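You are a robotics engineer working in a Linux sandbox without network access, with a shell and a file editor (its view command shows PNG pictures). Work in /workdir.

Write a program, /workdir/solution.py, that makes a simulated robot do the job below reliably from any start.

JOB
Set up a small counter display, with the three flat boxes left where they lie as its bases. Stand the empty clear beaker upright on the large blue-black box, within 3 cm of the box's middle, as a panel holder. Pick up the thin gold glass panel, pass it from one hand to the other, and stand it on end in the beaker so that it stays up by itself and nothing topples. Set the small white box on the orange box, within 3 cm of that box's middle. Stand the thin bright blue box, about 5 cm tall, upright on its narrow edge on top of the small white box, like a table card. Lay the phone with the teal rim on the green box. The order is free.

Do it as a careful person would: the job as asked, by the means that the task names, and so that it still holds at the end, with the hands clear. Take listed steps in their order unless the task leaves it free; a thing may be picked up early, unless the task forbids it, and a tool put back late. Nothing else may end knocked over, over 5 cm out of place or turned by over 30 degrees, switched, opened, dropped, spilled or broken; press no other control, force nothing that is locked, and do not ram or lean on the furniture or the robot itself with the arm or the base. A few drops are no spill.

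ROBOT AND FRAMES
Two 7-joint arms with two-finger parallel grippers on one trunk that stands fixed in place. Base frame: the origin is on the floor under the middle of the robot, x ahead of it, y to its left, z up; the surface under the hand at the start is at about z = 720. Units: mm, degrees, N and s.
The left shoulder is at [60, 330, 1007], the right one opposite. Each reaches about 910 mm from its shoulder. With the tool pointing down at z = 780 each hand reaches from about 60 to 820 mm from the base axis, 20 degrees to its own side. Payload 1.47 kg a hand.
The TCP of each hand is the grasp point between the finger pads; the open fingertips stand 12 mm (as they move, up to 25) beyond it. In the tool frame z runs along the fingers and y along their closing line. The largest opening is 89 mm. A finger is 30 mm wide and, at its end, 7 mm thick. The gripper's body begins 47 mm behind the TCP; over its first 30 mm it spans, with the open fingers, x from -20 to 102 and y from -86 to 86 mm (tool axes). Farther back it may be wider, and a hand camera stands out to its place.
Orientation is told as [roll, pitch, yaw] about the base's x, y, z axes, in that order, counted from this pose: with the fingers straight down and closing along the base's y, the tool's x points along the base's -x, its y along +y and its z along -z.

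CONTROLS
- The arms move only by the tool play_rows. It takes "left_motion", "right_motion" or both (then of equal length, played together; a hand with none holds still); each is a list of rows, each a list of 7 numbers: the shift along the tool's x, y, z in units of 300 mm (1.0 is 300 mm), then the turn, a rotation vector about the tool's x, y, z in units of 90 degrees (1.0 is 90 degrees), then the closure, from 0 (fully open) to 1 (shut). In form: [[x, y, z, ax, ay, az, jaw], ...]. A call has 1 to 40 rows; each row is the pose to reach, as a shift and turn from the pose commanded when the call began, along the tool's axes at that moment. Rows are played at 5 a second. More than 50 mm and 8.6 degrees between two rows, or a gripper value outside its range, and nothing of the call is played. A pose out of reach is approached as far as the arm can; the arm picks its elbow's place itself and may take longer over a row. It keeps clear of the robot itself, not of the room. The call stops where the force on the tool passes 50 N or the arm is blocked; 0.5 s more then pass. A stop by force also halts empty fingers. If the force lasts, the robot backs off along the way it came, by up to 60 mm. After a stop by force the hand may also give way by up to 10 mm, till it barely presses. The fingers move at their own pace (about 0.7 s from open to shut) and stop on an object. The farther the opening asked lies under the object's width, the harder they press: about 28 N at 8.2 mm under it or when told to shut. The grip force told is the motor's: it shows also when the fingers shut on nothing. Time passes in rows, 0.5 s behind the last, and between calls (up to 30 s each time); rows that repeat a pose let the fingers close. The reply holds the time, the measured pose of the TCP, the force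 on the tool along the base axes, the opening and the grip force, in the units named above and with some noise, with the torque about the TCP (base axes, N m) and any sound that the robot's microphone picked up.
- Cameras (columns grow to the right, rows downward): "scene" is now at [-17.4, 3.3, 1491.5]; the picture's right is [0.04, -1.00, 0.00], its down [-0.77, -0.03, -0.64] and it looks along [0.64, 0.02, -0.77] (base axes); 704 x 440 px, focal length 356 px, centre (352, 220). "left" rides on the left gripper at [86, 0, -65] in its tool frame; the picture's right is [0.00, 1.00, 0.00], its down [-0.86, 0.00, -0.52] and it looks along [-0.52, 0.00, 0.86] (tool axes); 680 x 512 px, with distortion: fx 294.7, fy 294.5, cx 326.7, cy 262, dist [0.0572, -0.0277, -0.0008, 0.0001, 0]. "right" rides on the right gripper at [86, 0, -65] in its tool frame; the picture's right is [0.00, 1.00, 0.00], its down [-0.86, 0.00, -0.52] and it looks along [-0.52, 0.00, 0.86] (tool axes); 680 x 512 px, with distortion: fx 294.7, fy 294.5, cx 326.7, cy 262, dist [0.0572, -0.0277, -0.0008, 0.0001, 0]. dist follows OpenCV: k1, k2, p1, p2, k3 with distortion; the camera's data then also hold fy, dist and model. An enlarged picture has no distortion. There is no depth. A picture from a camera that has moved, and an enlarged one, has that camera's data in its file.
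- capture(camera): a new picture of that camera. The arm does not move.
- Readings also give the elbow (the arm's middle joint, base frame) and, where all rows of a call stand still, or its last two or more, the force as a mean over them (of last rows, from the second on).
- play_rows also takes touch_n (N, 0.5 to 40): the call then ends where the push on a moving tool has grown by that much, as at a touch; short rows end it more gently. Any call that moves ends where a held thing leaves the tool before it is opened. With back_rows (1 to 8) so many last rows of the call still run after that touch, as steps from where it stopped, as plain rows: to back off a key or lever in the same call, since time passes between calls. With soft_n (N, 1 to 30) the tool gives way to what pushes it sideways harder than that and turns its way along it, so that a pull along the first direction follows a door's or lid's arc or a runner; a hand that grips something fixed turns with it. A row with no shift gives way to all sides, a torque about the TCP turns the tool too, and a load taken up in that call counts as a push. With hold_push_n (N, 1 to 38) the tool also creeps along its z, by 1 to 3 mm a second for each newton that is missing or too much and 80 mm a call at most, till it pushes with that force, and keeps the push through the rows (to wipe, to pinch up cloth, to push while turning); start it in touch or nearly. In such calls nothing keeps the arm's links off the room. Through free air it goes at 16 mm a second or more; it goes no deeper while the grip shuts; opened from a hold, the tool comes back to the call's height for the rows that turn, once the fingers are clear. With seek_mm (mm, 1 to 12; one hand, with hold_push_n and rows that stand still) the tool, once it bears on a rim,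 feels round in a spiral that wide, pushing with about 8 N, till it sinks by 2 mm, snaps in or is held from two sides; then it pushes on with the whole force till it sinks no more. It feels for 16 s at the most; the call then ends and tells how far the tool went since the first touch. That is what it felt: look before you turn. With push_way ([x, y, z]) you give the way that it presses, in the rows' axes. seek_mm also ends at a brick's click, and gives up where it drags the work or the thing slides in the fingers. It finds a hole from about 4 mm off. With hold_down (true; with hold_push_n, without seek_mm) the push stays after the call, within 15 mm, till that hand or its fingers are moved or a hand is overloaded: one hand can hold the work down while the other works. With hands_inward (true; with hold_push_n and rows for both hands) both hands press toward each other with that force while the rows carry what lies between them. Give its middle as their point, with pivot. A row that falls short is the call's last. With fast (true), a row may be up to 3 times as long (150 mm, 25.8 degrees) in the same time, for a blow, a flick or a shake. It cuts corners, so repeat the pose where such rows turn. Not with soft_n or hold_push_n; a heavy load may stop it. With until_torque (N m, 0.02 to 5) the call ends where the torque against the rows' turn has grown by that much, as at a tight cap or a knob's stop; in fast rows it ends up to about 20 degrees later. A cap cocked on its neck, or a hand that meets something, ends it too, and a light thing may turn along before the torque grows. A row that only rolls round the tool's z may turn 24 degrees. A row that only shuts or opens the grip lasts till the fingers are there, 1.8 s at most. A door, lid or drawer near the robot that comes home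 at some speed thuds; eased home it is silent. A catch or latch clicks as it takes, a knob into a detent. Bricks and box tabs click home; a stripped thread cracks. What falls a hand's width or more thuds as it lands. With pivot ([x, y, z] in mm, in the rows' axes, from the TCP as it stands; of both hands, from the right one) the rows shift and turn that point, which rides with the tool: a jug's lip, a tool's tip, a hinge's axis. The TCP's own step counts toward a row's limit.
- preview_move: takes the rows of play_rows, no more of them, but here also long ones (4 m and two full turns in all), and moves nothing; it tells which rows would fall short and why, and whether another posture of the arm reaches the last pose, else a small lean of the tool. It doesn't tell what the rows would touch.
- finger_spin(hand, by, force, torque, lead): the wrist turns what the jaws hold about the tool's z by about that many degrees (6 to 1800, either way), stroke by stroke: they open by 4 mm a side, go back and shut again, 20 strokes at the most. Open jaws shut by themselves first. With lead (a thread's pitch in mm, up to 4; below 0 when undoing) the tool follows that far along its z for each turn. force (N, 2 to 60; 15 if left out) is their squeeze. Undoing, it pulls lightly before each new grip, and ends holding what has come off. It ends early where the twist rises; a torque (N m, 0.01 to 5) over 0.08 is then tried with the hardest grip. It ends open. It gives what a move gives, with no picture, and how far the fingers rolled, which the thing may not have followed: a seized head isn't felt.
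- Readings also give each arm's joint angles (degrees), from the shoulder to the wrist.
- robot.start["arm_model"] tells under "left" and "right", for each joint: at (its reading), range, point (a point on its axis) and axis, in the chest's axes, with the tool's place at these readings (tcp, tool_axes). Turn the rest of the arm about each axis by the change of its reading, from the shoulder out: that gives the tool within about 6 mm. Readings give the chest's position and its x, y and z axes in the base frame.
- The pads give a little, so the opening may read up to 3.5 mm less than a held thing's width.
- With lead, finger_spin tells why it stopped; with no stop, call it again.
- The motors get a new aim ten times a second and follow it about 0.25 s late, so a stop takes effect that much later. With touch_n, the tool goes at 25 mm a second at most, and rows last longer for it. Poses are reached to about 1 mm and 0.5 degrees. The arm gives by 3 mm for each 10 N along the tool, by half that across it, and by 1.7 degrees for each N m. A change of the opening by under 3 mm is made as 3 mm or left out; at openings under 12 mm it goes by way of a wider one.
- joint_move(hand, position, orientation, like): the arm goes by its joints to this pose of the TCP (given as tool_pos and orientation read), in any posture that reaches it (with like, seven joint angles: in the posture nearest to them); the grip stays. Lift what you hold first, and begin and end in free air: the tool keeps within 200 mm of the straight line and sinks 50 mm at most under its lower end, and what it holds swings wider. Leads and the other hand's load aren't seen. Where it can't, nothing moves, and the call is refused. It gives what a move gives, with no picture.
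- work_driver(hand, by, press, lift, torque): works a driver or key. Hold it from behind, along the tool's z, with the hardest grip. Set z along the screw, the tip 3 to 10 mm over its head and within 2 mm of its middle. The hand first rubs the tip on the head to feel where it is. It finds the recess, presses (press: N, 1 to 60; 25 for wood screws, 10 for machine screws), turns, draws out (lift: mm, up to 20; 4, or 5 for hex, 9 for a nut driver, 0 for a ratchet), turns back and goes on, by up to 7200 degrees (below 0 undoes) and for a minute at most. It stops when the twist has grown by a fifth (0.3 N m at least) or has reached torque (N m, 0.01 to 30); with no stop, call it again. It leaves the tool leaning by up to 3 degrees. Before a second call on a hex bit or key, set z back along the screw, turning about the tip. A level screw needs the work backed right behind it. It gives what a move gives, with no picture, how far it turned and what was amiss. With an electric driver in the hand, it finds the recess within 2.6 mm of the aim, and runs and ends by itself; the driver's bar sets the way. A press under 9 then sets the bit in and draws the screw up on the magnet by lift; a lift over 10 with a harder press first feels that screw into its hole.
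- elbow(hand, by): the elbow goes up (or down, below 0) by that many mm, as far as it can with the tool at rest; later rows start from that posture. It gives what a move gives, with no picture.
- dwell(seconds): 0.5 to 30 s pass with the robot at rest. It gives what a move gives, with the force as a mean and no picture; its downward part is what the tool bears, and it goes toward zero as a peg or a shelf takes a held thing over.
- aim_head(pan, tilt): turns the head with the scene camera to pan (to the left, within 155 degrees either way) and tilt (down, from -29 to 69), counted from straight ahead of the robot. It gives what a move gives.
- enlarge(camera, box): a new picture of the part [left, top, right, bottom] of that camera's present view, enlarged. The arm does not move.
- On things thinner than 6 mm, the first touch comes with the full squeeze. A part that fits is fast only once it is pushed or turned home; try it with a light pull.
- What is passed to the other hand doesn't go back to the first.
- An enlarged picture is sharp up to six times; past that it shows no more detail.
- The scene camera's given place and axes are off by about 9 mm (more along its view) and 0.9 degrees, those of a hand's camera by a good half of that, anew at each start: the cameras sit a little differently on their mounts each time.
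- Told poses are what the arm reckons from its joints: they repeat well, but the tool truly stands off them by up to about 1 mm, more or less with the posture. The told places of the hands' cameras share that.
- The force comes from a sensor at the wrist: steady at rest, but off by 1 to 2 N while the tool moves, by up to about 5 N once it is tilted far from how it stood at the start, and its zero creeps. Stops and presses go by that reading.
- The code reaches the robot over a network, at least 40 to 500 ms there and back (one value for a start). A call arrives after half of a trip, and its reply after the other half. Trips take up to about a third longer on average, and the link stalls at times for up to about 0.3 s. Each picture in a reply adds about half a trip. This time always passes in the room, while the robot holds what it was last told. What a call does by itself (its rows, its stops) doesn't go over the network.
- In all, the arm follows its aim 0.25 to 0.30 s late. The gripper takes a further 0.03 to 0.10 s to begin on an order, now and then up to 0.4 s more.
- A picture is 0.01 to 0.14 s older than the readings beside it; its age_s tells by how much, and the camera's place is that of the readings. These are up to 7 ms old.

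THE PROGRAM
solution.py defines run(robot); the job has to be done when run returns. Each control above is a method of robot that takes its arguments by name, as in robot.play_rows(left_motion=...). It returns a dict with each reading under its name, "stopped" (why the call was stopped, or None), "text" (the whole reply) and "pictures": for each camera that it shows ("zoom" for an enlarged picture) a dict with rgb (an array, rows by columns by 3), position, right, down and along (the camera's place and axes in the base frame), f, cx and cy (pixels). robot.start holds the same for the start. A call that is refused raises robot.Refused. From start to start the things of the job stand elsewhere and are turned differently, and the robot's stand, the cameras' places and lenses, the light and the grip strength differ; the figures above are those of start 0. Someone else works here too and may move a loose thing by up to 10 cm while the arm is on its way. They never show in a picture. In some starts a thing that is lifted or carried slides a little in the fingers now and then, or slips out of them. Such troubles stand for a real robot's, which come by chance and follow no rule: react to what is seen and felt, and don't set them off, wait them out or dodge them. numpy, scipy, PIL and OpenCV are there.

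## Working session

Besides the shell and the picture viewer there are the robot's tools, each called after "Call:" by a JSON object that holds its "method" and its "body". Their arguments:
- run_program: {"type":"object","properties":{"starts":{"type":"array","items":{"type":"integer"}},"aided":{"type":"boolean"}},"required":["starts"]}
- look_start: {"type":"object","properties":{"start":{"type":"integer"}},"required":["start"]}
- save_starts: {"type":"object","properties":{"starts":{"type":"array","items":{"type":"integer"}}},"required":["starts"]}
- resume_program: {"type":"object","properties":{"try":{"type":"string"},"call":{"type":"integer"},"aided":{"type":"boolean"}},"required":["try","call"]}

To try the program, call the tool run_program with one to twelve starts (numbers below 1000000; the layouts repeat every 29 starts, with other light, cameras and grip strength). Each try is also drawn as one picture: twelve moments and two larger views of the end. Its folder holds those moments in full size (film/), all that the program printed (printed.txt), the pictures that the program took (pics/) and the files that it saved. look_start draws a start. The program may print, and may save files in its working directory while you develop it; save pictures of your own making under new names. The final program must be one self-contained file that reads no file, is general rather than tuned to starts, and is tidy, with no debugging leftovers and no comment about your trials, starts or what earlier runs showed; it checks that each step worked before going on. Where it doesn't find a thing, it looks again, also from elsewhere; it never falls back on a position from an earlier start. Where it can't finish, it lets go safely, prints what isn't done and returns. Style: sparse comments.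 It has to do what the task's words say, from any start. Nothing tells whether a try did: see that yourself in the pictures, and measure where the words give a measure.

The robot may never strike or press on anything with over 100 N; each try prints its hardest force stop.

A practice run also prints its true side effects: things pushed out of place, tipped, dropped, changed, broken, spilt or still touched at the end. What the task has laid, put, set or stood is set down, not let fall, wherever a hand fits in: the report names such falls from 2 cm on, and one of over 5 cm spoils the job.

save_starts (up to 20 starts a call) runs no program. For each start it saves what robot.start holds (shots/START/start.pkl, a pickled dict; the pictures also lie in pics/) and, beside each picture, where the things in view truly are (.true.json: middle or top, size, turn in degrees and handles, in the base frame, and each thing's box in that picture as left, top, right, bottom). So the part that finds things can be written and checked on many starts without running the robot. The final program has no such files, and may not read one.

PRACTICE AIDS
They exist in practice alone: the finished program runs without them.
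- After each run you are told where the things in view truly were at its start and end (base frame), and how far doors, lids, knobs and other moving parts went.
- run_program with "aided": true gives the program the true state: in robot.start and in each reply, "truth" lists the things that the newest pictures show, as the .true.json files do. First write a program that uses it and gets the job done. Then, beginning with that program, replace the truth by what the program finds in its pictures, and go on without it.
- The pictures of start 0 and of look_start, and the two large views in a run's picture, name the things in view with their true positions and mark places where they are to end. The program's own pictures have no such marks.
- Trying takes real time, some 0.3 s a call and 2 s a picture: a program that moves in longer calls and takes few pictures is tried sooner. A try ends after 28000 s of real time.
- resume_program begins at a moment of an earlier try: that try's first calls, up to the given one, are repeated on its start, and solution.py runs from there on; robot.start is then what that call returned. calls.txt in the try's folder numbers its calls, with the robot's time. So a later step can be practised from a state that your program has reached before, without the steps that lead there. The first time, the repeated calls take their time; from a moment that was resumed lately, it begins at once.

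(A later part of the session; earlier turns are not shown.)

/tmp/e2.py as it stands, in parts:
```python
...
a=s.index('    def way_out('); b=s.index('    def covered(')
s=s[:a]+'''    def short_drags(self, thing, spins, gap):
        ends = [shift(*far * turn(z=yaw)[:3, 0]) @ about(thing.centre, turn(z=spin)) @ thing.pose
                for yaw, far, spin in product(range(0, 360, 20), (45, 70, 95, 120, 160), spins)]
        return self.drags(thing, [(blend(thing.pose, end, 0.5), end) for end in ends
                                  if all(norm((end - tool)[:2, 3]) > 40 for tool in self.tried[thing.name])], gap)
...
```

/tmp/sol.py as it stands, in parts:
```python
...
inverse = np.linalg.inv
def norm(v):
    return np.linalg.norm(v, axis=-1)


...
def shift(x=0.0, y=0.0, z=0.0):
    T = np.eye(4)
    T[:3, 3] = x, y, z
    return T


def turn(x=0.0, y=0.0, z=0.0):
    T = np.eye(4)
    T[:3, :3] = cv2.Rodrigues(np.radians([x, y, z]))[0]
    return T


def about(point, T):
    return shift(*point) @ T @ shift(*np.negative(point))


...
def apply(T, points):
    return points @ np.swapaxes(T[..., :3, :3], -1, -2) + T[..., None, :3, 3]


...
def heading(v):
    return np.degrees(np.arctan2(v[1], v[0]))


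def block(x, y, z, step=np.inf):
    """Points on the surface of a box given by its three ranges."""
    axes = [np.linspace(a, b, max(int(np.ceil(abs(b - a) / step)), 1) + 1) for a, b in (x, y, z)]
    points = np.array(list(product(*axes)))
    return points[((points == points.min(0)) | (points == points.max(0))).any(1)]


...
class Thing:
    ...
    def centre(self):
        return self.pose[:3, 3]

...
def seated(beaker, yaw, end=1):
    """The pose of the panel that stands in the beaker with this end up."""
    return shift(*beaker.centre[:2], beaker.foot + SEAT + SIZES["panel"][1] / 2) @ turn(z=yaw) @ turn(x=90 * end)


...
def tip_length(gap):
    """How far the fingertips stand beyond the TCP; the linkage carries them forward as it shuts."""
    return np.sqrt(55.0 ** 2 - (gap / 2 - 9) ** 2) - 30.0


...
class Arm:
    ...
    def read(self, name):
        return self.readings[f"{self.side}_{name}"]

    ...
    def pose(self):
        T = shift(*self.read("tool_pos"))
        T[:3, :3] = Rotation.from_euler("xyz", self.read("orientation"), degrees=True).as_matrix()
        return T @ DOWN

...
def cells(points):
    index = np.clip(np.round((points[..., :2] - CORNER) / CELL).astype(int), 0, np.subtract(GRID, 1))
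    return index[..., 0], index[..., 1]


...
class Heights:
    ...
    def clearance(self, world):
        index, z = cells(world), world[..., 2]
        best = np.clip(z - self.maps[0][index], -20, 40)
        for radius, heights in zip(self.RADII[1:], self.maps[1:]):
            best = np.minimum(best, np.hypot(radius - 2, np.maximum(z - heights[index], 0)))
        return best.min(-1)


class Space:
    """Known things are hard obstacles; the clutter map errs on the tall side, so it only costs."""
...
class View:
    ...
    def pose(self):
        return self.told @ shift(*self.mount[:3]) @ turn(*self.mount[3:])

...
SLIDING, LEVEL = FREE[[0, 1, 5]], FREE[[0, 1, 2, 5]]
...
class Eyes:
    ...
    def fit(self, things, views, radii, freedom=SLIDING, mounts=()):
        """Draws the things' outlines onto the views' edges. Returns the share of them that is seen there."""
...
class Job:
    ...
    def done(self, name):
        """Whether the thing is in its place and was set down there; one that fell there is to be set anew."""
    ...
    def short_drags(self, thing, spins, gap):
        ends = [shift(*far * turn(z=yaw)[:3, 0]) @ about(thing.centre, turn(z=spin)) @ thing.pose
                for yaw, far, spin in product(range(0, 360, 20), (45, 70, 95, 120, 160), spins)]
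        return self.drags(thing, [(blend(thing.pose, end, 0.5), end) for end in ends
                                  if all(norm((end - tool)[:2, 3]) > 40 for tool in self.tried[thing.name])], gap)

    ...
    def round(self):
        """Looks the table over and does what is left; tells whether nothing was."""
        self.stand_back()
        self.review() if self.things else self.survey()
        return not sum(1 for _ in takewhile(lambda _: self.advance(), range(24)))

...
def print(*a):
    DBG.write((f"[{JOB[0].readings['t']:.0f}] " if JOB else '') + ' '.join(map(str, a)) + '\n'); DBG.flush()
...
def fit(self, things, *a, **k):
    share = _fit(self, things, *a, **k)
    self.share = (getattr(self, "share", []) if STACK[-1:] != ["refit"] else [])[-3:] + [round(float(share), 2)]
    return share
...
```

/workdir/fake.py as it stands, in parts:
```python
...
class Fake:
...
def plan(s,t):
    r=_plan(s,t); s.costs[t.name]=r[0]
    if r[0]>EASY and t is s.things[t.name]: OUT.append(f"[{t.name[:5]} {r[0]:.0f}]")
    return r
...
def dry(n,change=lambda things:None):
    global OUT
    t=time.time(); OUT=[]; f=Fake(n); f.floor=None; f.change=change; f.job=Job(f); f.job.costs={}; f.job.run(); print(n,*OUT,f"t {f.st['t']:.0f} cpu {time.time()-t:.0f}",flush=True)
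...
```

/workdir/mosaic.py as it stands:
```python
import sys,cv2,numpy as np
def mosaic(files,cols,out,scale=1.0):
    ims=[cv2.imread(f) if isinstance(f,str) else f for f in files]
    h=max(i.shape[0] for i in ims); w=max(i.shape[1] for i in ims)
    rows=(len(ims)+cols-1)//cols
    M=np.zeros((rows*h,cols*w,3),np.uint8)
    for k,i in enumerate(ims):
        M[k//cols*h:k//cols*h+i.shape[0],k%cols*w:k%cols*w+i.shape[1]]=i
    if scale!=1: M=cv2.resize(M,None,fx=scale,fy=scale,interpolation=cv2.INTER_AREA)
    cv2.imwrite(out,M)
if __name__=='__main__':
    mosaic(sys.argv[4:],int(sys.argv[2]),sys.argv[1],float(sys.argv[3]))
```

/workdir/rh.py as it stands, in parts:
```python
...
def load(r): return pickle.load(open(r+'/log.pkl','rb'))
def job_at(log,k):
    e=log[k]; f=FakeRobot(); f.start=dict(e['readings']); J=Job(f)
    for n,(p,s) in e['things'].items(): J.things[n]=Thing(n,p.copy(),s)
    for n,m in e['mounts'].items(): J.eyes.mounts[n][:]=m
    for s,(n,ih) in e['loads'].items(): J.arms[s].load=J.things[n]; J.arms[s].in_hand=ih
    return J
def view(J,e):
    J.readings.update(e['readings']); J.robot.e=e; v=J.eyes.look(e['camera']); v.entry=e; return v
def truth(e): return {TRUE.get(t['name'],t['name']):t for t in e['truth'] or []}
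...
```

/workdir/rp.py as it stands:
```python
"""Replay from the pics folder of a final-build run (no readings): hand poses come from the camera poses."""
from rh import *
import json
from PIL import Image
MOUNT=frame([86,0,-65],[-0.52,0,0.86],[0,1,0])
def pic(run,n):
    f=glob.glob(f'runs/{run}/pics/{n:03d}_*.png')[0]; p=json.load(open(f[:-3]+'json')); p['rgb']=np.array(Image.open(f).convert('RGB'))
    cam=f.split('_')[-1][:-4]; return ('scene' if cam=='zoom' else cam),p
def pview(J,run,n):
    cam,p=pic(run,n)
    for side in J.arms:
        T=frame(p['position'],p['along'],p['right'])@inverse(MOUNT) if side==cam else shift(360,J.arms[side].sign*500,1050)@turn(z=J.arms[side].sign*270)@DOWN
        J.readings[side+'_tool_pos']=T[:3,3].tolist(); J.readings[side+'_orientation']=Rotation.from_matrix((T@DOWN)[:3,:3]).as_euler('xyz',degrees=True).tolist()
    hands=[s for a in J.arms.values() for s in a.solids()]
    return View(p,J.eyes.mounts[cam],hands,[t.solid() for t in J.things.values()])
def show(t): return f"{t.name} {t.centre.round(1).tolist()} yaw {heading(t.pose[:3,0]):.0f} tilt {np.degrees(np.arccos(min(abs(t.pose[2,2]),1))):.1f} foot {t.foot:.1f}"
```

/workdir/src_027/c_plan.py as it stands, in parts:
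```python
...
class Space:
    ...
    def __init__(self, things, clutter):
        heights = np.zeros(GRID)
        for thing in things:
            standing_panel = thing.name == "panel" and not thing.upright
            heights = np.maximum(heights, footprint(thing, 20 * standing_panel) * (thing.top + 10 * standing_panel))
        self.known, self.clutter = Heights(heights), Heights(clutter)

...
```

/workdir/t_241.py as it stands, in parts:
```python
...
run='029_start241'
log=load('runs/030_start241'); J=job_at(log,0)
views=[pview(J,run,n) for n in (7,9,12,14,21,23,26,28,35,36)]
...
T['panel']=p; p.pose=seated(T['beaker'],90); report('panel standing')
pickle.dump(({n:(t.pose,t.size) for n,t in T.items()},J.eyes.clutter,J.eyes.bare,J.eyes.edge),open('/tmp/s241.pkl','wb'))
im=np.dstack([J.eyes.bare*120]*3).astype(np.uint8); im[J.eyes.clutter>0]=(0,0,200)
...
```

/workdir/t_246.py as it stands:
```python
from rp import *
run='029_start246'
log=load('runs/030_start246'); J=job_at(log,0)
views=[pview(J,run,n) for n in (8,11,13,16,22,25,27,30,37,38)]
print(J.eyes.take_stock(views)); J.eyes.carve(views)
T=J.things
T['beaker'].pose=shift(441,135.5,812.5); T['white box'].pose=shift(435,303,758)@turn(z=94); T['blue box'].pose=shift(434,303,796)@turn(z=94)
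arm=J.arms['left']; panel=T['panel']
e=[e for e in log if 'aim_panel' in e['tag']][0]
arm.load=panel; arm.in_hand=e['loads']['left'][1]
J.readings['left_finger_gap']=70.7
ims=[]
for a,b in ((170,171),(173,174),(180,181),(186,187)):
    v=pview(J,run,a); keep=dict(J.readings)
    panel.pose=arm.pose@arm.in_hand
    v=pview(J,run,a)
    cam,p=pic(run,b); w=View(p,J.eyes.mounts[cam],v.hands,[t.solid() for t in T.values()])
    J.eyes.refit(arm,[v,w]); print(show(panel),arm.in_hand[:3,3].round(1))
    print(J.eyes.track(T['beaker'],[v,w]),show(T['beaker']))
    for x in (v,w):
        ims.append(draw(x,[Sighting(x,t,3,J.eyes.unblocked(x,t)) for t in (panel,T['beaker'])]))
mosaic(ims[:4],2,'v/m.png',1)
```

View /workdir/v/m.png

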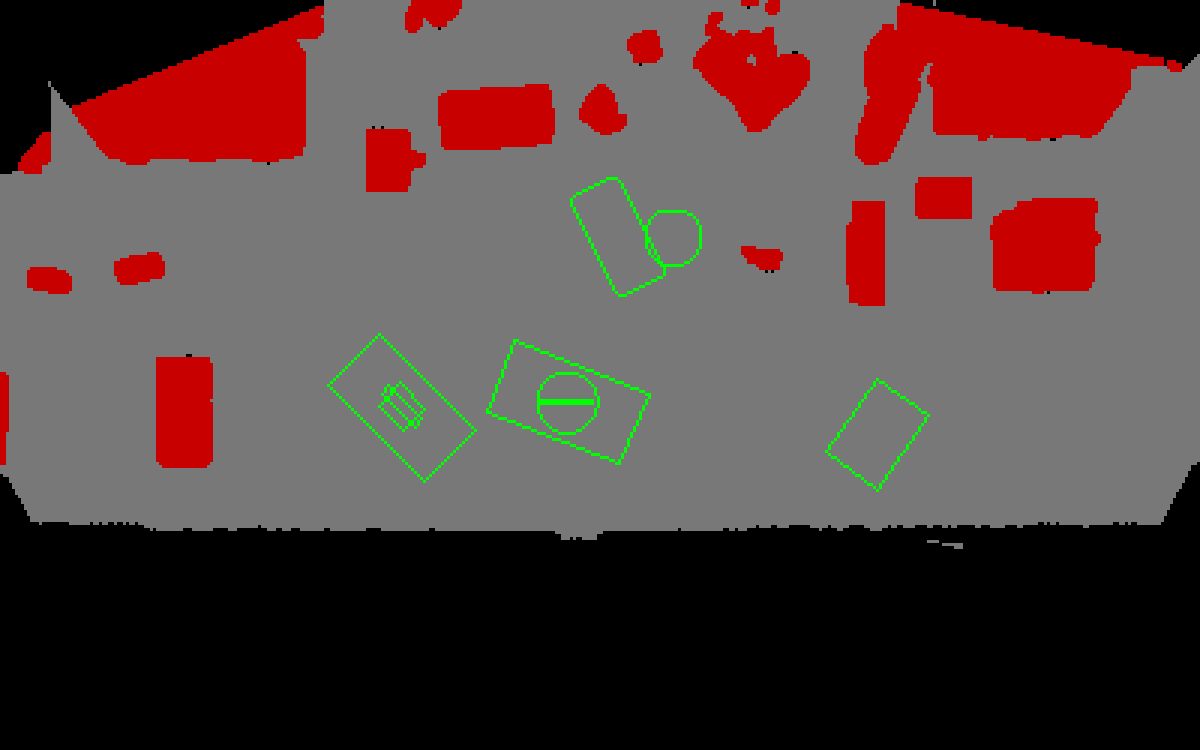

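```bash
cd /workdir && cat > t_241b.py <<'E'
from rp import *
log=load('runs/030_start241'); J=job_at(log,0)
th,J.eyes.clutter,J.eyes.bare,J.eyes.edge=pickle.load(open('/tmp/s241.pkl','rb'))
for n,(p,s) in th.items(): J.things[n]=Thing(n,p,s)
T=J.things
def mk(slides,leans,yaws=30):
    def presses(thing, gap):
        poses, costs = [], []
        for slide, yaw, lean in product(slides, range(0, 360, yaws), leans):
            spot = shift(*(thing.centre + slide * thing.pose[:3, 1])[:2], thing.top + 15 * np.sin(np.radians(abs(lean))))
            poses.append(inverse(thing.pose) @ spot @ turn(z=yaw) @ turn(y=180 + lean) @ shift(z=-tip_length(gap)))
            costs.append(abs(slide) / 20 + abs(lean) / 12)
        return np.array(poses), np.array(costs)
    return presses
def report(label):
    t0=time.time(); w=J.short_drags(T['phone'],(0,),14)
    print('  ',label,len(w),[(round(c,1),a.side,e[:2,3].round().tolist(), tools[0][:3,2].round(2).tolist()) for c,a,tools,e in w[:2]],round(time.time()-t0,1))
for slides,leans in (((0,),(0,-25,25)),((0,-35,35),(0,-25,25)),((0,),(0,-25,25,-40,40)),((0,-35,35),(0,-25,25,-40,40))):
    presses=mk(slides,leans); print(slides,leans)
    T['panel'].pose=shift(781,-100,817); report('on pot')
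    for y in (70,110):
        T['panel'].pose=seated(T['beaker'],y); report('standing')
E
python3 t_241b.py | cut -c1-220
```

```text
(0,) (0, -25, 25)
   on pot 0 [] 0.7
   standing 0 [] 0.7
   standing 0 [] 0.7
(0, -35, 35) (0, -25, 25)
   on pot 0 [] 0.7
   standing 0 [] 0.7
   standing 0 [] 0.7
(0,) (0, -25, 25, -40, 40)
   on pot 0 [] 0.7
   standing 0 [] 0.7
   standing 0 [] 0.7
(0, -35, 35) (0, -25, 25, -40, 40)
   on pot 0 [] 0.7
   standing 0 [] 0.7
   standing 0 [] 0.7
```

```bash
cd /workdir && cat > t_241c.py <<'E'
from rp import *
log=load('runs/030_start241'); J=job_at(log,0)
th,J.eyes.clutter,J.eyes.bare,J.eyes.edge=pickle.load(open('/tmp/s241.pkl','rb'))
for n,(p,s) in th.items(): J.things[n]=Thing(n,p,s)
T=J.things; P0=T['phone'].pose
def report(label):
    t0=time.time(); w=J.short_drags(T['phone'],(0,),14)
    print('  ',label,len(w),round(time.time()-t0,1))
    for c,a,tools,e in w[:12]:
        t0=time.time(); p=J.plan(Thing('phone',e)); keep=T['panel'].pose; T['panel'].pose=seated(T['beaker'],90); q=J.plan(Thing('phone',e)); T['panel'].pose=keep
        print('     ',round(c,1),a.side,e[:2,3].round().tolist(),'plan',round(p[0],1),p[1] and p[1].side,'standing',round(q[0],1),round(time.time()-t0,1))
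for y in (0,90):
    T['panel'].pose=shift(561,42,871)@turn(z=y); report('across')
E
python3 t_241c.py | cut -c1-220; cat fake.py | cut -c1-200 | head -120
```

```text
   across 18 0.7
      19.2 left [765.0, 68.0] plan 9.3 left standing inf 0.5
      19.5 left [769.0, 43.0] plan 12.2 left standing inf 0.4
      19.7 left [760.0, 92.0] plan 7.7 left standing 12.1 0.5
      20.2 left [746.0, 35.0] plan 7.4 right standing 33.6 0.5
      20.6 left [802.0, 92.0] plan 10.0 left standing 32.5 0.4
      20.7 left [797.0, 68.0] plan 10.8 left standing inf 0.4
      21.1 left [773.0, 18.0] plan 38.3 left standing 39.9 0.3
      21.3 left [793.0, 43.0] plan 18.6 left standing 29.3 0.3
      21.8 left [758.0, 13.0] plan 34.9 left standing 38.0 0.3
      22.5 left [809.0, 132.0] plan 8.6 left standing 11.5 0.5
      23.0 left [747.0, 3.0] plan 18.9 left standing 21.6 0.3
      23.7 left [789.0, 18.0] plan inf None standing inf 0.3
   across 15 0.7
      19.2 left [765.0, 68.0] plan 9.3 left standing inf 0.4
      19.5 left [769.0, 43.0] plan 13.7 right standing inf 0.4
      19.7 left [760.0, 92.0] plan 7.7 left standing 12.1 0.4
      20.2 left [746.0, 35.0] plan 7.4 right standing 33.6 0.4
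      20.6 left [802.0, 92.0] plan 11.3 left standing 32.5 0.4
      20.7 left [797.0, 68.0] plan 14.8 left standing inf 0.4
      21.1 left [773.0, 18.0] plan 39.9 right standing 39.9 0.2
      21.3 left [793.0, 43.0] plan 25.1 left standing 29.3 0.3
      21.8 left [758.0, 13.0] plan 38.0 right standing 38.0 0.3
      22.5 left [809.0, 132.0] plan 9.7 left standing 11.5 0.5
      23.0 left [747.0, 3.0] plan 23.6 right standing 21.6 0.3
      23.7 left [789.0, 18.0] plan inf None standing inf 0.2
"""Kinematic dry run with true poses: python3 fake.py [-v] starts..."""
import pickle,json,glob,sys,time,builtins
import numpy as np
src=''.join(open(f'src/{f}.py').read() for f in ('a_geom','b_arm','c_plan','d_view','e_eyes','f_job'))
exec(src)
TRUE = {"screen box": "dark box", "back cover box": "orange box", "battery box": "green box", "wipes box": "white box",
        "blue flux box": "blue box", "teal phone": "phone", "gold glass back": "panel", "clear water beaker": "beaker"}
class Fake:
    class Refused(Exception): pass
    def __init__(s,n):
        s.start=pickle.load(open(f'shots/{n}/start.pkl','rb')); s.d={}
        for f in glob.glob(f'shots/{n}/pics/*.true.json'):
            for t in json.load(open(f))['things']: s.d[t['name']]=t
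        s.st=dict(s.start); s.arms={h:Arm(None,s.st,h) for h in ('left','right')}
    def aim_head(s,**k): return {}
    elbow=joint_move=aim_head
    def play_rows(s,left_motion=None,right_motion=None,touch_n=None,hold_push_n=None):
        h='left' if left_motion else 'right'; rows=left_motion or right_motion; a=s.arms[h]; T0=a.pose; prev=T0
        assert len(rows)<=40
        s.st['stopped']=None; load=s.job.arms[h].load
        for r in rows:
            T=T0@shift(*np.array(r[:3])*300)@turn(*np.array(r[3:6])*90); d,an=apart(prev,T); assert d<=50 and an<=8.6,(d,an); prev=T
            sp,roll,bend=a.posture(T)
            if sp>640 or abs(roll)>172 or bend<12: OUT.append("!" + "srb"[0 if sp>640 else 1 if abs(roll)>172 else 2]) if not (OUT and OUT[-1][:1]=="!") else None
            if touch_n and load and s.floor is not None and T[2,3]<s.floor: s.st['stopped']='as much as was asked'; break
        if touch_n==3: s.st['stopped']='as much as was asked'; T=shift(z=5)@T
        if hold_push_n: OUT.append(f'| drag {h[0]} {T0[:2,3].round()}>{T[:2,3].round()}')
        s.st[h+'_tool_pos']=T[:3,3].round(1).tolist(); s.st[h+'_orientation']=Rotation.from_matrix((T@DOWN)[:3,:3]).as_euler('xyz',degrees=True).round(1).tolist()
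        s.st[h+'_joint angles']=[-a.sign*heading(T[:3,3]-a.shoulder)]+[0]*5+[round(float(roll))]; s.st[h+'_finger_gap']=round(min(88.7,(1-r[6])*88.7+9),1); s.st[h+'_gripper_force']=20
        s.st['t']+=len(rows)*.2+.6
        return dict(s.st)
class Blank:
    def shows_wood(s,*a): return False
    def shows_print(s,t,end): return end>0
def take_stock(E,views):
    for k,t in E.robot.d.items():
        if k in TRUE:
            name=TRUE[k]; p=shift(*t['centre'])@turn(z=t['yaw']-(90 if name=='panel' else 0)); p[2,3]=816 if name=='panel' else 720+SIZES[name][2]/2
            E.things[name]=Thing(name,p)
    c=E.things['panel'].centre; E.things['stand']=Thing('stand',shift(c[0],c[1],767.5),(74,74,95))
    E.clutter[cells(np.array([c[0] + 110, 0]))[0]:, cells(np.array([0, c[1] + 440]))[1]:] = 880
    E.bare=(MAP_X>c[0]-400)&(MAP_X<c[0])
    E.edge=c[0]-380; E.bare=(MAP_X>c[0]-384)&(MAP_X<c[0]+110)
    E.robot.change(E.things)
    return []
Eyes.take_stock=take_stock; Eyes.look=lambda *a:Blank(); Eyes.close_up=lambda *a:None; Eyes.carve=Eyes.refit=lambda *a:None; Eyes.track=lambda *a:True
def wrap(name,before):
    inner=getattr(Job,name)
    def outer(s,*a): before(s,*a); return inner(s,*a)
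    setattr(Job,name,outer)
def floor(s,z): s.robot.floor=z
wrap('lower',lambda s,arm,goal:floor(s,goal[2,3]))
wrap('way_in',lambda s,arm,seat:floor(s,(seat@inverse(arm.in_hand))[2,3]))
wrap('let_go',lambda s,arm,pose:OUT.append(f"-> {pose[:3,3].round().astype(int).tolist()}"*bool(abs(pose[2,3]-720-Thing(arm.load.name,pose).height/2)<1)))
wrap('set_down',lambda s,arm:OUT.append('LAY'*(arm.load.name=='panel')))
wrap('pick_up',lambda s,t,arm,g:OUT.append(f"| {t.name[:5]} {arm.side[0]} {s.costs[t.name]:.1f} ({g.cost:.1f})"))
_plan=Job.plan
def plan(s,t):
    r=_plan(s,t); s.costs[t.name]=r[0]
    if r[0]>EASY and t is s.things[t.name]: OUT.append(f"[{t.name[:5]} {r[0]:.0f}]")
    return r
Job.plan=plan
def dry(n,change=lambda things:None):
    global OUT
    t=time.time(); OUT=[]; f=Fake(n); f.floor=None; f.change=change; f.job=Job(f); f.job.costs={}; f.job.run(); print(n,*OUT,f"t {f.st['t']:.0f} cpu {time.time()-t:.0f}",flush=True)
if __name__=='__main__':
    cv2.setNumThreads(1)
    for n in map(int,sys.argv[1:]): dry(n)
```

```bash
cd /workdir && (python3 fake.py $(seq 0 14) > /tmp/f1.txt & python3 fake.py $(seq 15 28) > /tmp/f2.txt; wait); cat /tmp/f1.txt /tmp/f2.txt | cut -c1-220; ls *.py | tr '\n' ' '
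```

```text
0 | beake l 0.0 (0.0)   [phone 36] | white l 0.3 (0.2)   [phone 36] | blue  l 0.2 (0.2)   [phone 36] | panel r 5.6 (0.8)  [phone 14] | phone l 13.6 (3.8)  -> [510, -175, 724] | phone r 1.2 (0.2)   t 254 cpu 9
1 | beake l 0.0 (0.0)   [phone 14] | white l 0.2 (0.2)   [phone 14] | blue  l 0.2 (0.2)   [phone 14] | panel r 7.0 (2.3)  | phone r 9.6 (4.8)   t 226 cpu 8
2 | beake r 0.0 (0.0)   | phone l 2.7 (0.8)   | white l 0.2 (0.2)   | blue  l 0.2 (0.2)   [panel 14] | panel r 13.5 (5.8)  t 223 cpu 4
3 | beake l 0.0 (0.0)   | phone l 6.3 (1.9)   | white l 0.5 (0.2)   | blue  l 0.8 (0.0)   | panel r 2.8 (0.2)  t 228 cpu 8
4 | beake l 0.0 (0.0)   [phone 25] | white l 0.2 (0.2)   [phone 25] | blue  l 0.2 (0.2)   [phone 25] | panel r 5.6 (0.8)  [phone 14] | phone l 14.4 (0.9)  -> [560, -150, 724] | phone r 0.2 (0.2)   t 260 cpu 9
5 | beake r 0.0 (0.0)   | phone r 1.4 (0.8)   | white l 1.0 (0.0)   | blue  l 0.2 (0.0)   [panel 14] | panel r 13.5 (5.8)  t 227 cpu 4
6 | beake l 0.0 (0.0)   | phone l 1.7 (0.9)   | white l 1.3 (0.8)   | blue  l 0.1 (0.0)   [panel 16] | panel r 15.8 (7.2)  t 222 cpu 4
7 | beake r 0.0 (0.0)   | white l 0.2 (0.2)   | blue  l 0.0 (0.0)   [panel 14] | panel r 13.5 (5.8)  | phone l 8.5 (5.1)   t 229 cpu 5
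8 | beake r 0.0 (0.0)   [phone 13] | white l 0.9 (0.2)   [phone 13] | blue  l 0.2 (0.2)   [phone 13] [panel 14] | panel r 13.5 (5.8)  [phone 13] | phone l 13.3 (7.8)   t 223 cpu 6
9 | beake r 0.0 (0.0)   | phone r 10.2 (2.6)   | white l 2.5 (0.8)   | blue  l 0.0 (0.0)   | panel r 11.8 (4.7)  t 230 cpu 5
10 | beake r 0.1 (0.0)   | white l 0.2 (0.2)   | blue  l 0.2 (0.0)   | panel r 11.5 (6.8)  | phone r 9.3 (0.9)   t 239 cpu 6
11 | beake l 0.0 (0.0)   | phone l 0.8 (0.2)   | white l 0.4 (0.2)   | blue  l 0.2 (0.2)   | panel l 7.0 (2.3)  t 210 cpu 8
12 | beake l 0.0 (0.0)   | phone r 2.3 (1.6)   | white l 0.2 (0.2)   | blue  l 0.8 (0.0)   | panel r 5.6 (0.8)  t 240 cpu 8
13 | beake l 0.0 (0.0)   | phone l 4.2 (3.1)   | white l 0.5 (0.2)   | blue  l 0.2 (0.2)   [panel 16] | panel r 15.8 (7.2)  t 213 cpu 4
14 | beake l 0.0 (0.0)   | white l 0.2 (0.2)   | blue  l 0.2 (0.2)   | panel r 5.6 (0.8)  | phone r 0.9 (0.9)   t 244 cpu 8
15 | beake r 0.0 (0.0)   | phone l 2.7 (1.6)   | white l 0.2 (0.2)   | blue  l 8.6 (6.1)   [panel 14] | panel r 13.5 (5.8)  t 237 cpu 4
16 | beake r 0.0 (0.0)   [phone 15] | white l 0.2 (0.2)   [phone 15] | blue  l 0.2 (0.2)   [phone 15] [panel 14] | panel r 13.5 (5.8)  | phone r 5.8 (5.1)   t 225 cpu 5
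17 | beake r 0.0 (0.0)   | phone l 1.8 (0.8)   | white l 0.2 (0.2)   | blue  l 0.2 (0.2)   [panel 14] | panel r 13.5 (5.8)  t 218 cpu 4
18 | beake l 0.2 (0.2)   | phone l 6.6 (0.0)  -> [560, -125, 724] | phone r 0.2 (0.2)   | white l 0.2 (0.2)   | blue  l 0.2 (0.2)   | panel r 4.4 (0.2)  t 266 cpu 7
19 | beake r 0.0 (0.0)   | phone r 1.5 (0.0)   | white l 0.2 (0.2)   | blue  l 2.0 (0.8)   [panel 14] | panel r 13.5 (5.8)  t 237 cpu 5
20 | beake r 0.0 (0.0)   | phone l 4.4 (1.9)   | white l 7.0 (0.0)   | blue  l 0.2 (0.2)   [panel 14] | panel r 13.5 (5.8)  t 226 cpu 5
21 | beake l 0.0 (0.0)   | phone l 3.3 (0.9)   | white r 0.7 (0.2)   | blue  l 0.2 (0.2)   | panel r 3.1 (0.2)  t 237 cpu 6
22 | beake l 0.0 (0.0)   | phone l 11.0 (2.1)   | white l 0.9 (0.2)   | blue  l 0.2 (0.2)   | panel r 5.7 (0.8)  t 230 cpu 7
23 | beake l 0.0 (0.0)   | white l 0.3 (0.2)   | blue  l 0.2 (0.2)   | panel r 2.8 (0.2)  | phone r 2.8 (1.9)   t 232 cpu 10
24 | beake l 0.0 (0.0)   [phone 25] | white l 0.4 (0.2)   [phone 25] | blue  l 0.2 (0.2)   [phone 25] | panel r 5.6 (0.8)  [phone 25] | phone l 25.2 (17.9)   t 228 cpu 8
25 | beake l 0.0 (0.0)   | phone r 0.9 (0.2)   | white l 0.7 (0.2)   | blue  l 0.2 (0.2)   | panel r 5.6 (0.8)  t 231 cpu 7
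26 | beake r 0.0 (0.0)   | phone r 6.2 (2.0)   | white l 0.2 (0.2)   | blue  l 0.2 (0.2)   [panel 14] | panel r 13.5 (5.8)  t 219 cpu 5
27 | beake r 0.0 (0.0)   | phone r 4.8 (3.1)   | white l 0.9 (0.2)   | blue  l 0.2 (0.2)   | panel r 11.8 (4.7)  t 227 cpu 6
28 | beake l 0.2 (0.2)   [phone 22] | white l 0.2 (0.2)   [phone 22] | blue  l 0.2 (0.0)   [phone 22] | panel r 4.4 (0.2)  [phone 26] | phone l 26.2 (18.6)   t 223 cpu 7
base0.py ed.py extra.py fake.py final_022.py final_027.py gm.py kin0.py lanes_pic.py mk_states.py mkinject.py mosaic.py order.py rh.py rp.py rr.py show.py solution.py stats0.py t1.py t2.py t3.py t4.py t5.py t6.py t7.py t8.py t_213.py t_213b.py t_241.py t_241b.py t_241c.py t_246.py t_aim.py t_b10.py t_bg.py t_cases.py t_dbg.py t_edge.py t_edgeon.py t_g.py t_gone.py t_lanes.py t_lean.py t_low.py t_print.py t_print2.py t_r6.py t_refit.py t_route.py t_seek.py t_stand.py t_top.py t_top2.py t_top3.py t_trk.py t_trunk.py tab.py vh.py 
```

```bash
cd /workdir && cat > t_mc.py <<'E'
"""Dry runs in which one thing is displaced as the hand comes over it: python3 t_mc.py name seed0 seed1"""
import sys
exec(open('fake.py').read().split("if __name__")[0])
cv2.setNumThreads(1)
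NAME=sys.argv[1]
def track(E,thing,views):
    if thing.name==NAME and not E.robot.moved:
        E.robot.moved=True; rng=E.robot.rng; J=E.robot.job
        sp=Space([t for t in E.things.values() if t is not thing and t.name!='panel'],E.clutter)
        for _ in range(200):
            r,a=rng.uniform(40,100),rng.uniform(0,360)
            p=shift(*r*turn(z=a)[:3,0])@about(thing.centre,turn(z=rng.uniform(-40,40)))@thing.pose
            pts=apply(p,block(*zip(-thing.size/2,thing.size/2),step=8))
            if sp.known.clearance(pts)>0 and sp.clutter.clearance(pts)>0 and E.bare[cells(pts)].all():
                thing.pose=p; OUT.append(f'MOVED {p[:2,3].round()} {heading(p[:3,0]):.0f}'); break
    return True
Eyes.track=track
_init=Fake.__init__
def init(s,n): _init(s,n); s.moved=False; s.rng=np.random.default_rng(SEED)
Fake.__init__=init
_print=print
def print(*a,**k):
    if a and str(a[0]).startswith(('Setback','Not')): OUT.append('<'+' '.join(map(str,a))[:34]+'>')
    else: _print(SEED,*a,**k)
for SEED in (map(int,sys.argv[3:]) if sys.argv[2]=='-' else range(int(sys.argv[2]),int(sys.argv[3]))): dry(SEED%29)
E
(timeout 570 python3 t_mc.py phone 0 45 > /tmp/m1.txt 2>&1 & timeout 570 python3 t_mc.py phone 45 90 > /tmp/m2.txt 2>&1; wait); cat /tmp/m1.txt /tmp/m2.txt | wc -l; cat /tmp/m1.txt /tmp/m2.txt | grep "Not\|drag\|Error" | sed 's/ ([0-9.]*)//g; s/  */ /g' | cut -c1-330
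```

```text
90
8 8 | beake r 0.0 [phone 13] | white l 0.9 [phone 13] | blue l 0.2 [phone 13] [panel 14] | panel r 13.5 [phone 13] | phone l 13.3 MOVED [801. 88.] -29 [phone inf] <Setback: no way to take the phone> [phone inf] | drag l [792. 94.]>[800. 138.] [phone inf] | drag l [800. 138.]>[808. 182.] [phone inf] | drag l [808. 172.]>[773. 201
68 10 | beake r 0.1 | white l 0.2 | blue l 0.2 | panel r 11.5 | phone r 9.3 MOVED [798. -31.] 179 [phone inf] <Setback: no way to take the phone> [phone inf] <Not done: the phone is not in its > t 218 cpu 6
89 2 | beake r 0.0 | phone l 2.7 MOVED [743. 50.] -52 [phone inf] <Setback: no way to take the phone> [phone inf] | white l 0.2 [phone inf] | blue l 0.2 [phone inf] [panel 14] | panel r 13.5 [phone inf] | drag l [743. 61.]>[709. 90.] | phone r 4.2 t 262 cpu 7
```

```bash
cd /workdir && cat ed.py build.sh; cat mkinject.py | cut -c1-200 | head -60; cat extra.py | cut -c1-200 | head -40; awk '{ if (length>m) m=length } END {print m}' final_027.py
```

```text
def sub(f, a, b):
    f='src/'+f; s = open(f).read(); assert s.count(a) == 1, (f, a, s.count(a)); open(f, 'w').write(s.replace(a, b))
#!/bin/bash
# ./build.sh [dev [extra.py]]
cd /workdir
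cat src/a_geom.py src/b_arm.py src/c_plan.py src/d_view.py src/e_eyes.py src/f_job.py > /tmp/sol.py
if [ "$1" = dev ]; then cat src/z_dev.py $2 >> /tmp/sol.py; fi
python3 -m py_compile /tmp/sol.py && cp /tmp/sol.py solution.py; wc -l solution.py
import pickle,sys
S=eval(sys.argv[1])
keys={tuple(round(v) for v in pickle.load(open(f'shots/{n}/start.pkl','rb'))['left_tool_pos']):s for n,s in S.items()}
open('extra.py','w').write('SCEN='+repr(keys)+'''
def dev_run(job):
    here=np.array(job.readings["left_tool_pos"])
    scen=[s for k,s in SCEN.items() if norm(here-k)<3]
    print("scenario",scen)
    if scen:
        name,passed,mode,value,height=scen[0]; inner=Job.travel; state=[]
        def travel(self,arm,goal):
            if arm.load and arm.load.name==name and (name!="panel" or self.passed==passed) and not state:
                state.append(1)
                if mode=="route":
                    space=self.space(); legs=min((self.lowest_route(arm,goal,b,space) for b in BOWS),key=lambda l:self.hazard(arm,l[1],space))
                    path=np.vstack(legs)[1:]; k=max(int(len(path)*value),1)
                    arm.move(path[:k]); print("DROP",show(arm.load)); arm.opening=OPEN; arm.move(path[k:k+5] if len(path)>k else path[-1:])
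                elif mode=="offset":
                    inner(self,arm,shift(*value,height)@goal); print("DROP",show(arm.load)); arm.set_opening(OPEN)
                elif mode=="onto":
                    o=self.things[value[0]]; c=o.pose@shift(value[1],value[2])
                    Ts=np.array([shift(c[0,3],c[1,3],o.top+height)@turn(z=heading(o.pose[:3,0])+a+d)@inverse(arm.in_hand) for a in (value[3],value[3]+180) for d in (0,-10,10,-20,20)])
                    T=Ts[np.argmin(arm.strain(Ts)+np.minimum(self.space().hand_cost(arm,Ts,OPEN),50)+np.array([0,1,1,2,2]*2))]
                    inner(self,arm,T); print("DROP",show(arm.load)); arm.set_opening(OPEN)
                elif mode=="axis":
                    P=goal@arm.in_hand; d=P[:3,:3]@np.array([*value,0.0])
                    if d[0]*d[0]>d[1]*d[1] and d[0]<0 or d[1]*d[1]>=d[0]*d[0] and d[1]<0: d=-d
                    inner(self,arm,shift(*d+[0,0,height])@goal); print("DROP",show(arm.load)); arm.set_opening(OPEN)
                else:
                    sp=self.spots_on_table(arm.load); p=sp.poses[np.argmin(sp.costs)][:3,3]
                    Ts=[shift(p[0],p[1],TABLE+height)@turn(z=a)@turn(*s*value*arm.pose[:3,0])@shift(*-arm.load.centre)@arm.pose for a in range(-90,91,30) for s in (1,-1)]
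                    Ts=np.array(Ts); T=Ts[np.argmin(arm.strain(Ts)+self.space().hand_cost(arm,Ts,OPEN)-arm.posture(Ts)[2]/50)]
                    inner(self,arm,T); print("DROP",show(arm.load)); arm.set_opening(OPEN)
                arm.opening=0.0; arm.readings[arm.side+"_gripper_force"]=0
                raise Trouble("injected drop")
            return inner(self,arm,goal)
        Job.travel=travel
    job.run()
''')
SCEN={(330, 210, 1152): ('panel', True, 'route', 0.5, 0), (402, 229, 1051): ('panel', True, 'route', 0.75, 0), (369, 132, 1126): ('panel', False, 'route', 0.5, 0), (356, 163, 1154): ('panel', True, 'r
def dev_run(job):
    here=np.array(job.readings["left_tool_pos"])
    scen=[s for k,s in SCEN.items() if norm(here-k)<3]
    print("scenario",scen)
    if scen:
        name,passed,mode,value,height=scen[0]; inner=Job.travel; state=[]
        def travel(self,arm,goal):
            if arm.load and arm.load.name==name and (name!="panel" or self.passed==passed) and not state:
                state.append(1)
                if mode=="route":
                    space=self.space(); legs=min((self.lowest_route(arm,goal,b,space) for b in BOWS),key=lambda l:self.hazard(arm,l[1],space))
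                    path=np.vstack(legs)[1:]; k=max(int(len(path)*value),1)
                    arm.move(path[:k]); print("DROP",show(arm.load)); arm.opening=OPEN; arm.move(path[k:k+5] if len(path)>k else path[-1:])
                elif mode=="offset":
                    inner(self,arm,shift(*value,height)@goal); print("DROP",show(arm.load)); arm.set_opening(OPEN)
                elif mode=="onto":
                    o=self.things[value[0]]; c=o.pose@shift(value[1],value[2])
                    Ts=np.array([shift(c[0,3],c[1,3],o.top+height)@turn(z=heading(o.pose[:3,0])+a+d)@inverse(arm.in_hand) for a in (value[3],value[3]+180) for d in (0,-10,10,-20,20)])
                    T=Ts[np.argmin(arm.strain(Ts)+np.minimum(self.space().hand_cost(arm,Ts,OPEN),50)+np.array([0,1,1,2,2]*2))]
                    inner(self,arm,T); print("DROP",show(arm.load)); arm.set_opening(OPEN)
                elif mode=="axis":
                    P=goal@arm.in_hand; d=P[:3,:3]@np.array([*value,0.0])
                    if d[0]*d[0]>d[1]*d[1] and d[0]<0 or d[1]*d[1]>=d[0]*d[0] and d[1]<0: d=-d
                    inner(self,arm,shift(*d+[0,0,height])@goal); print("DROP",show(arm.load)); arm.set_opening(OPEN)
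                else:
                    sp=self.spots_on_table(arm.load); p=sp.poses[np.argmin(sp.costs)][:3,3]
                    Ts=[shift(p[0],p[1],TABLE+height)@turn(z=a)@turn(*s*value*arm.pose[:3,0])@shift(*-arm.load.centre)@arm.pose for a in range(-90,91,30) for s in (1,-1)]
                    Ts=np.array(Ts); T=Ts[np.argmin(arm.strain(Ts)+self.space().hand_cost(arm,Ts,OPEN)-arm.posture(Ts)[2]/50)]
                    inner(self,arm,T); print("DROP",show(arm.load)); arm.set_opening(OPEN)
                arm.opening=0.0; arm.readings[arm.side+"_gripper_force"]=0
                raise Trouble("injected drop")
            return inner(self,arm,goal)
        Job.travel=travel
    job.run()
132
```

```bash
cd /workdir && sed -i "s/^    print(J.eyes.track(T\['beaker'\],\[v,w\]),show(T\['beaker'\]))/    t=Thing('beaker',shift(441,135.5,812.5)); print('   stiff',J.eyes.fit([t],[v,w],(8,5,3),SLIDING\/10),show(t)); t=Thing('beaker',shift(441,135.5,812.5)); print('   loose',J.eyes.fit([t],[v,w],(8,5,3),SLIDING),show(t))/" t_246.py && python3 t_246.py | cut -c1-200
cat > t_aim2.py <<'E'
from rh import *
from multiprocessing import Pool
def one(r):
    out=[]
    try: log=load(r)
    except Exception as e: return out
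    for k,e in enumerate(log[:-3]):
        if e['tag']=='review' and e['camera']=='scene' and e['box'] and [x['camera'] for x in log[k:k+4]]==['scene','scene','left','right'] and 'beaker' in e['things']:
            try: J=job_at(log,k)
            except Exception: return out
            if not J.done('beaker') or J.done('panel'): continue
            tr=[truth(x).get('beaker') for x in log[k:k+4]]; tr=[t for t in tr if t]
            if not tr or tr[0]['tilt']>3: continue
            V=[view(J,x) for x in log[k:k+4]]
            if 'panel' in J.things and not any(a.load for a in J.arms.values()): pass
            b=J.things['beaker']; known=b.pose.copy(); c=np.array(tr[0]['centre'][:2])
            ok=J.eyes.track(b,V); res=[r[5:],k,(known[:2,3]-c).round(1).tolist(),ok,(b.centre[:2]-c).round(1).tolist()]
            t=Thing('beaker',known.copy()); s=J.eyes.fit([t],V,(8,5,3),SLIDING/10); res+=[round(float(s),2),(t.centre[:2]-c).round(1).tolist()]
            out.append(res)
            if len(out)>1: break
    return out
if __name__=='__main__':
    runs=sorted(r[:-8] for r in glob.glob('runs/*/log.pkl') if int(r[5:8])>=int(sys.argv[1]))
    with Pool(2) as p: R=sum(p.map(one,runs,1),[])
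    E=np.array([[norm(np.array(r[k])) for k in (2,4,6)] for r in R]); print(len(R),'rms prior/general/stiff',np.sqrt((np.minimum(E,10)**2).mean(0)).round(2))
    for r,e in zip(R,E):
        if e.max()>3 or r[5]<.45: print(*r)
E
timeout 500 python3 t_aim2.py 17 | cut -c1-160
```

```text
[]
panel [435.6, 135.2, 966.2] yaw 108 tilt 86.1 foot 891.7 [-5.8 -0.3 57.7]
   stiff 0.2821751789170868 beaker [440.6, 136.2, 812.5] yaw 0 tilt 0.0 foot 755.0
   loose 0.5034544973957295 beaker [425.9, 131.9, 812.5] yaw 0 tilt 0.0 foot 755.0
panel [424.6, 131.7, 971.5] yaw 109 tilt 89.3 foot 896.9 [-5.1 -0.3 57.5]
   stiff 0.49393486198113884 beaker [440.7, 135.7, 812.5] yaw 0 tilt 0.0 foot 755.0
   loose 0.48587600617181687 beaker [440.4, 135.7, 812.5] yaw 0 tilt 0.0 foot 755.0
panel [427.2, 132.5, 965.8] yaw 109 tilt 89.7 foot 891.2 [-5.9 -0.4 63.2]
   stiff 0.314897921620583 beaker [439.6, 137.1, 812.5] yaw 0 tilt 0.0 foot 755.0
   loose 0.4359157599739657 beaker [431.1, 133.4, 812.5] yaw 0 tilt 0.0 foot 755.0
panel [427.4, 131.0, 971.1] yaw 109 tilt 89.6 foot 896.4 [-6.2 -0.5 63.6]
   stiff 0.27295030866350445 beaker [441.9, 134.0, 812.5] yaw 0 tilt 0.0 foot 755.0
   loose 0.336397613355534 beaker [429.8, 133.1, 812.5] yaw 0 tilt 0.0 foot 755.0
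131 rms prior/general/stiff [1.79 1.5  1.41]
017_start13 15 [-3.6, -2.1] True [-0.1, 0.6] 0.89 [-1.8, -0.1]
017_start3 14 [2.3, -1.9] True [-3.7, 0.8] 0.76 [-1.9, 1.1]
017_start3 29 [-3.7, 0.8] True [-4.2, 1.0] 0.81 [-4.2, 0.8]
018_start13 16 [-3.6, -2.2] True [0.1, 0.2] 0.83 [-1.7, -0.6]
018_start2 26 [2.7, -9.6] True [0.9, -0.5] 0.82 [1.1, -1.1]
020_start25 19 [0.1, 3.0] True [-0.3, 0.4] 0.85 [-0.2, 0.6]
026_start3 26 [-2.6, 0.1] True [-4.5, 1.2] 0.88 [-4.0, 1.2]
026_start5 30 [3.4, 0.4] True [0.3, -0.2] 0.84 [0.7, -0.1]
```

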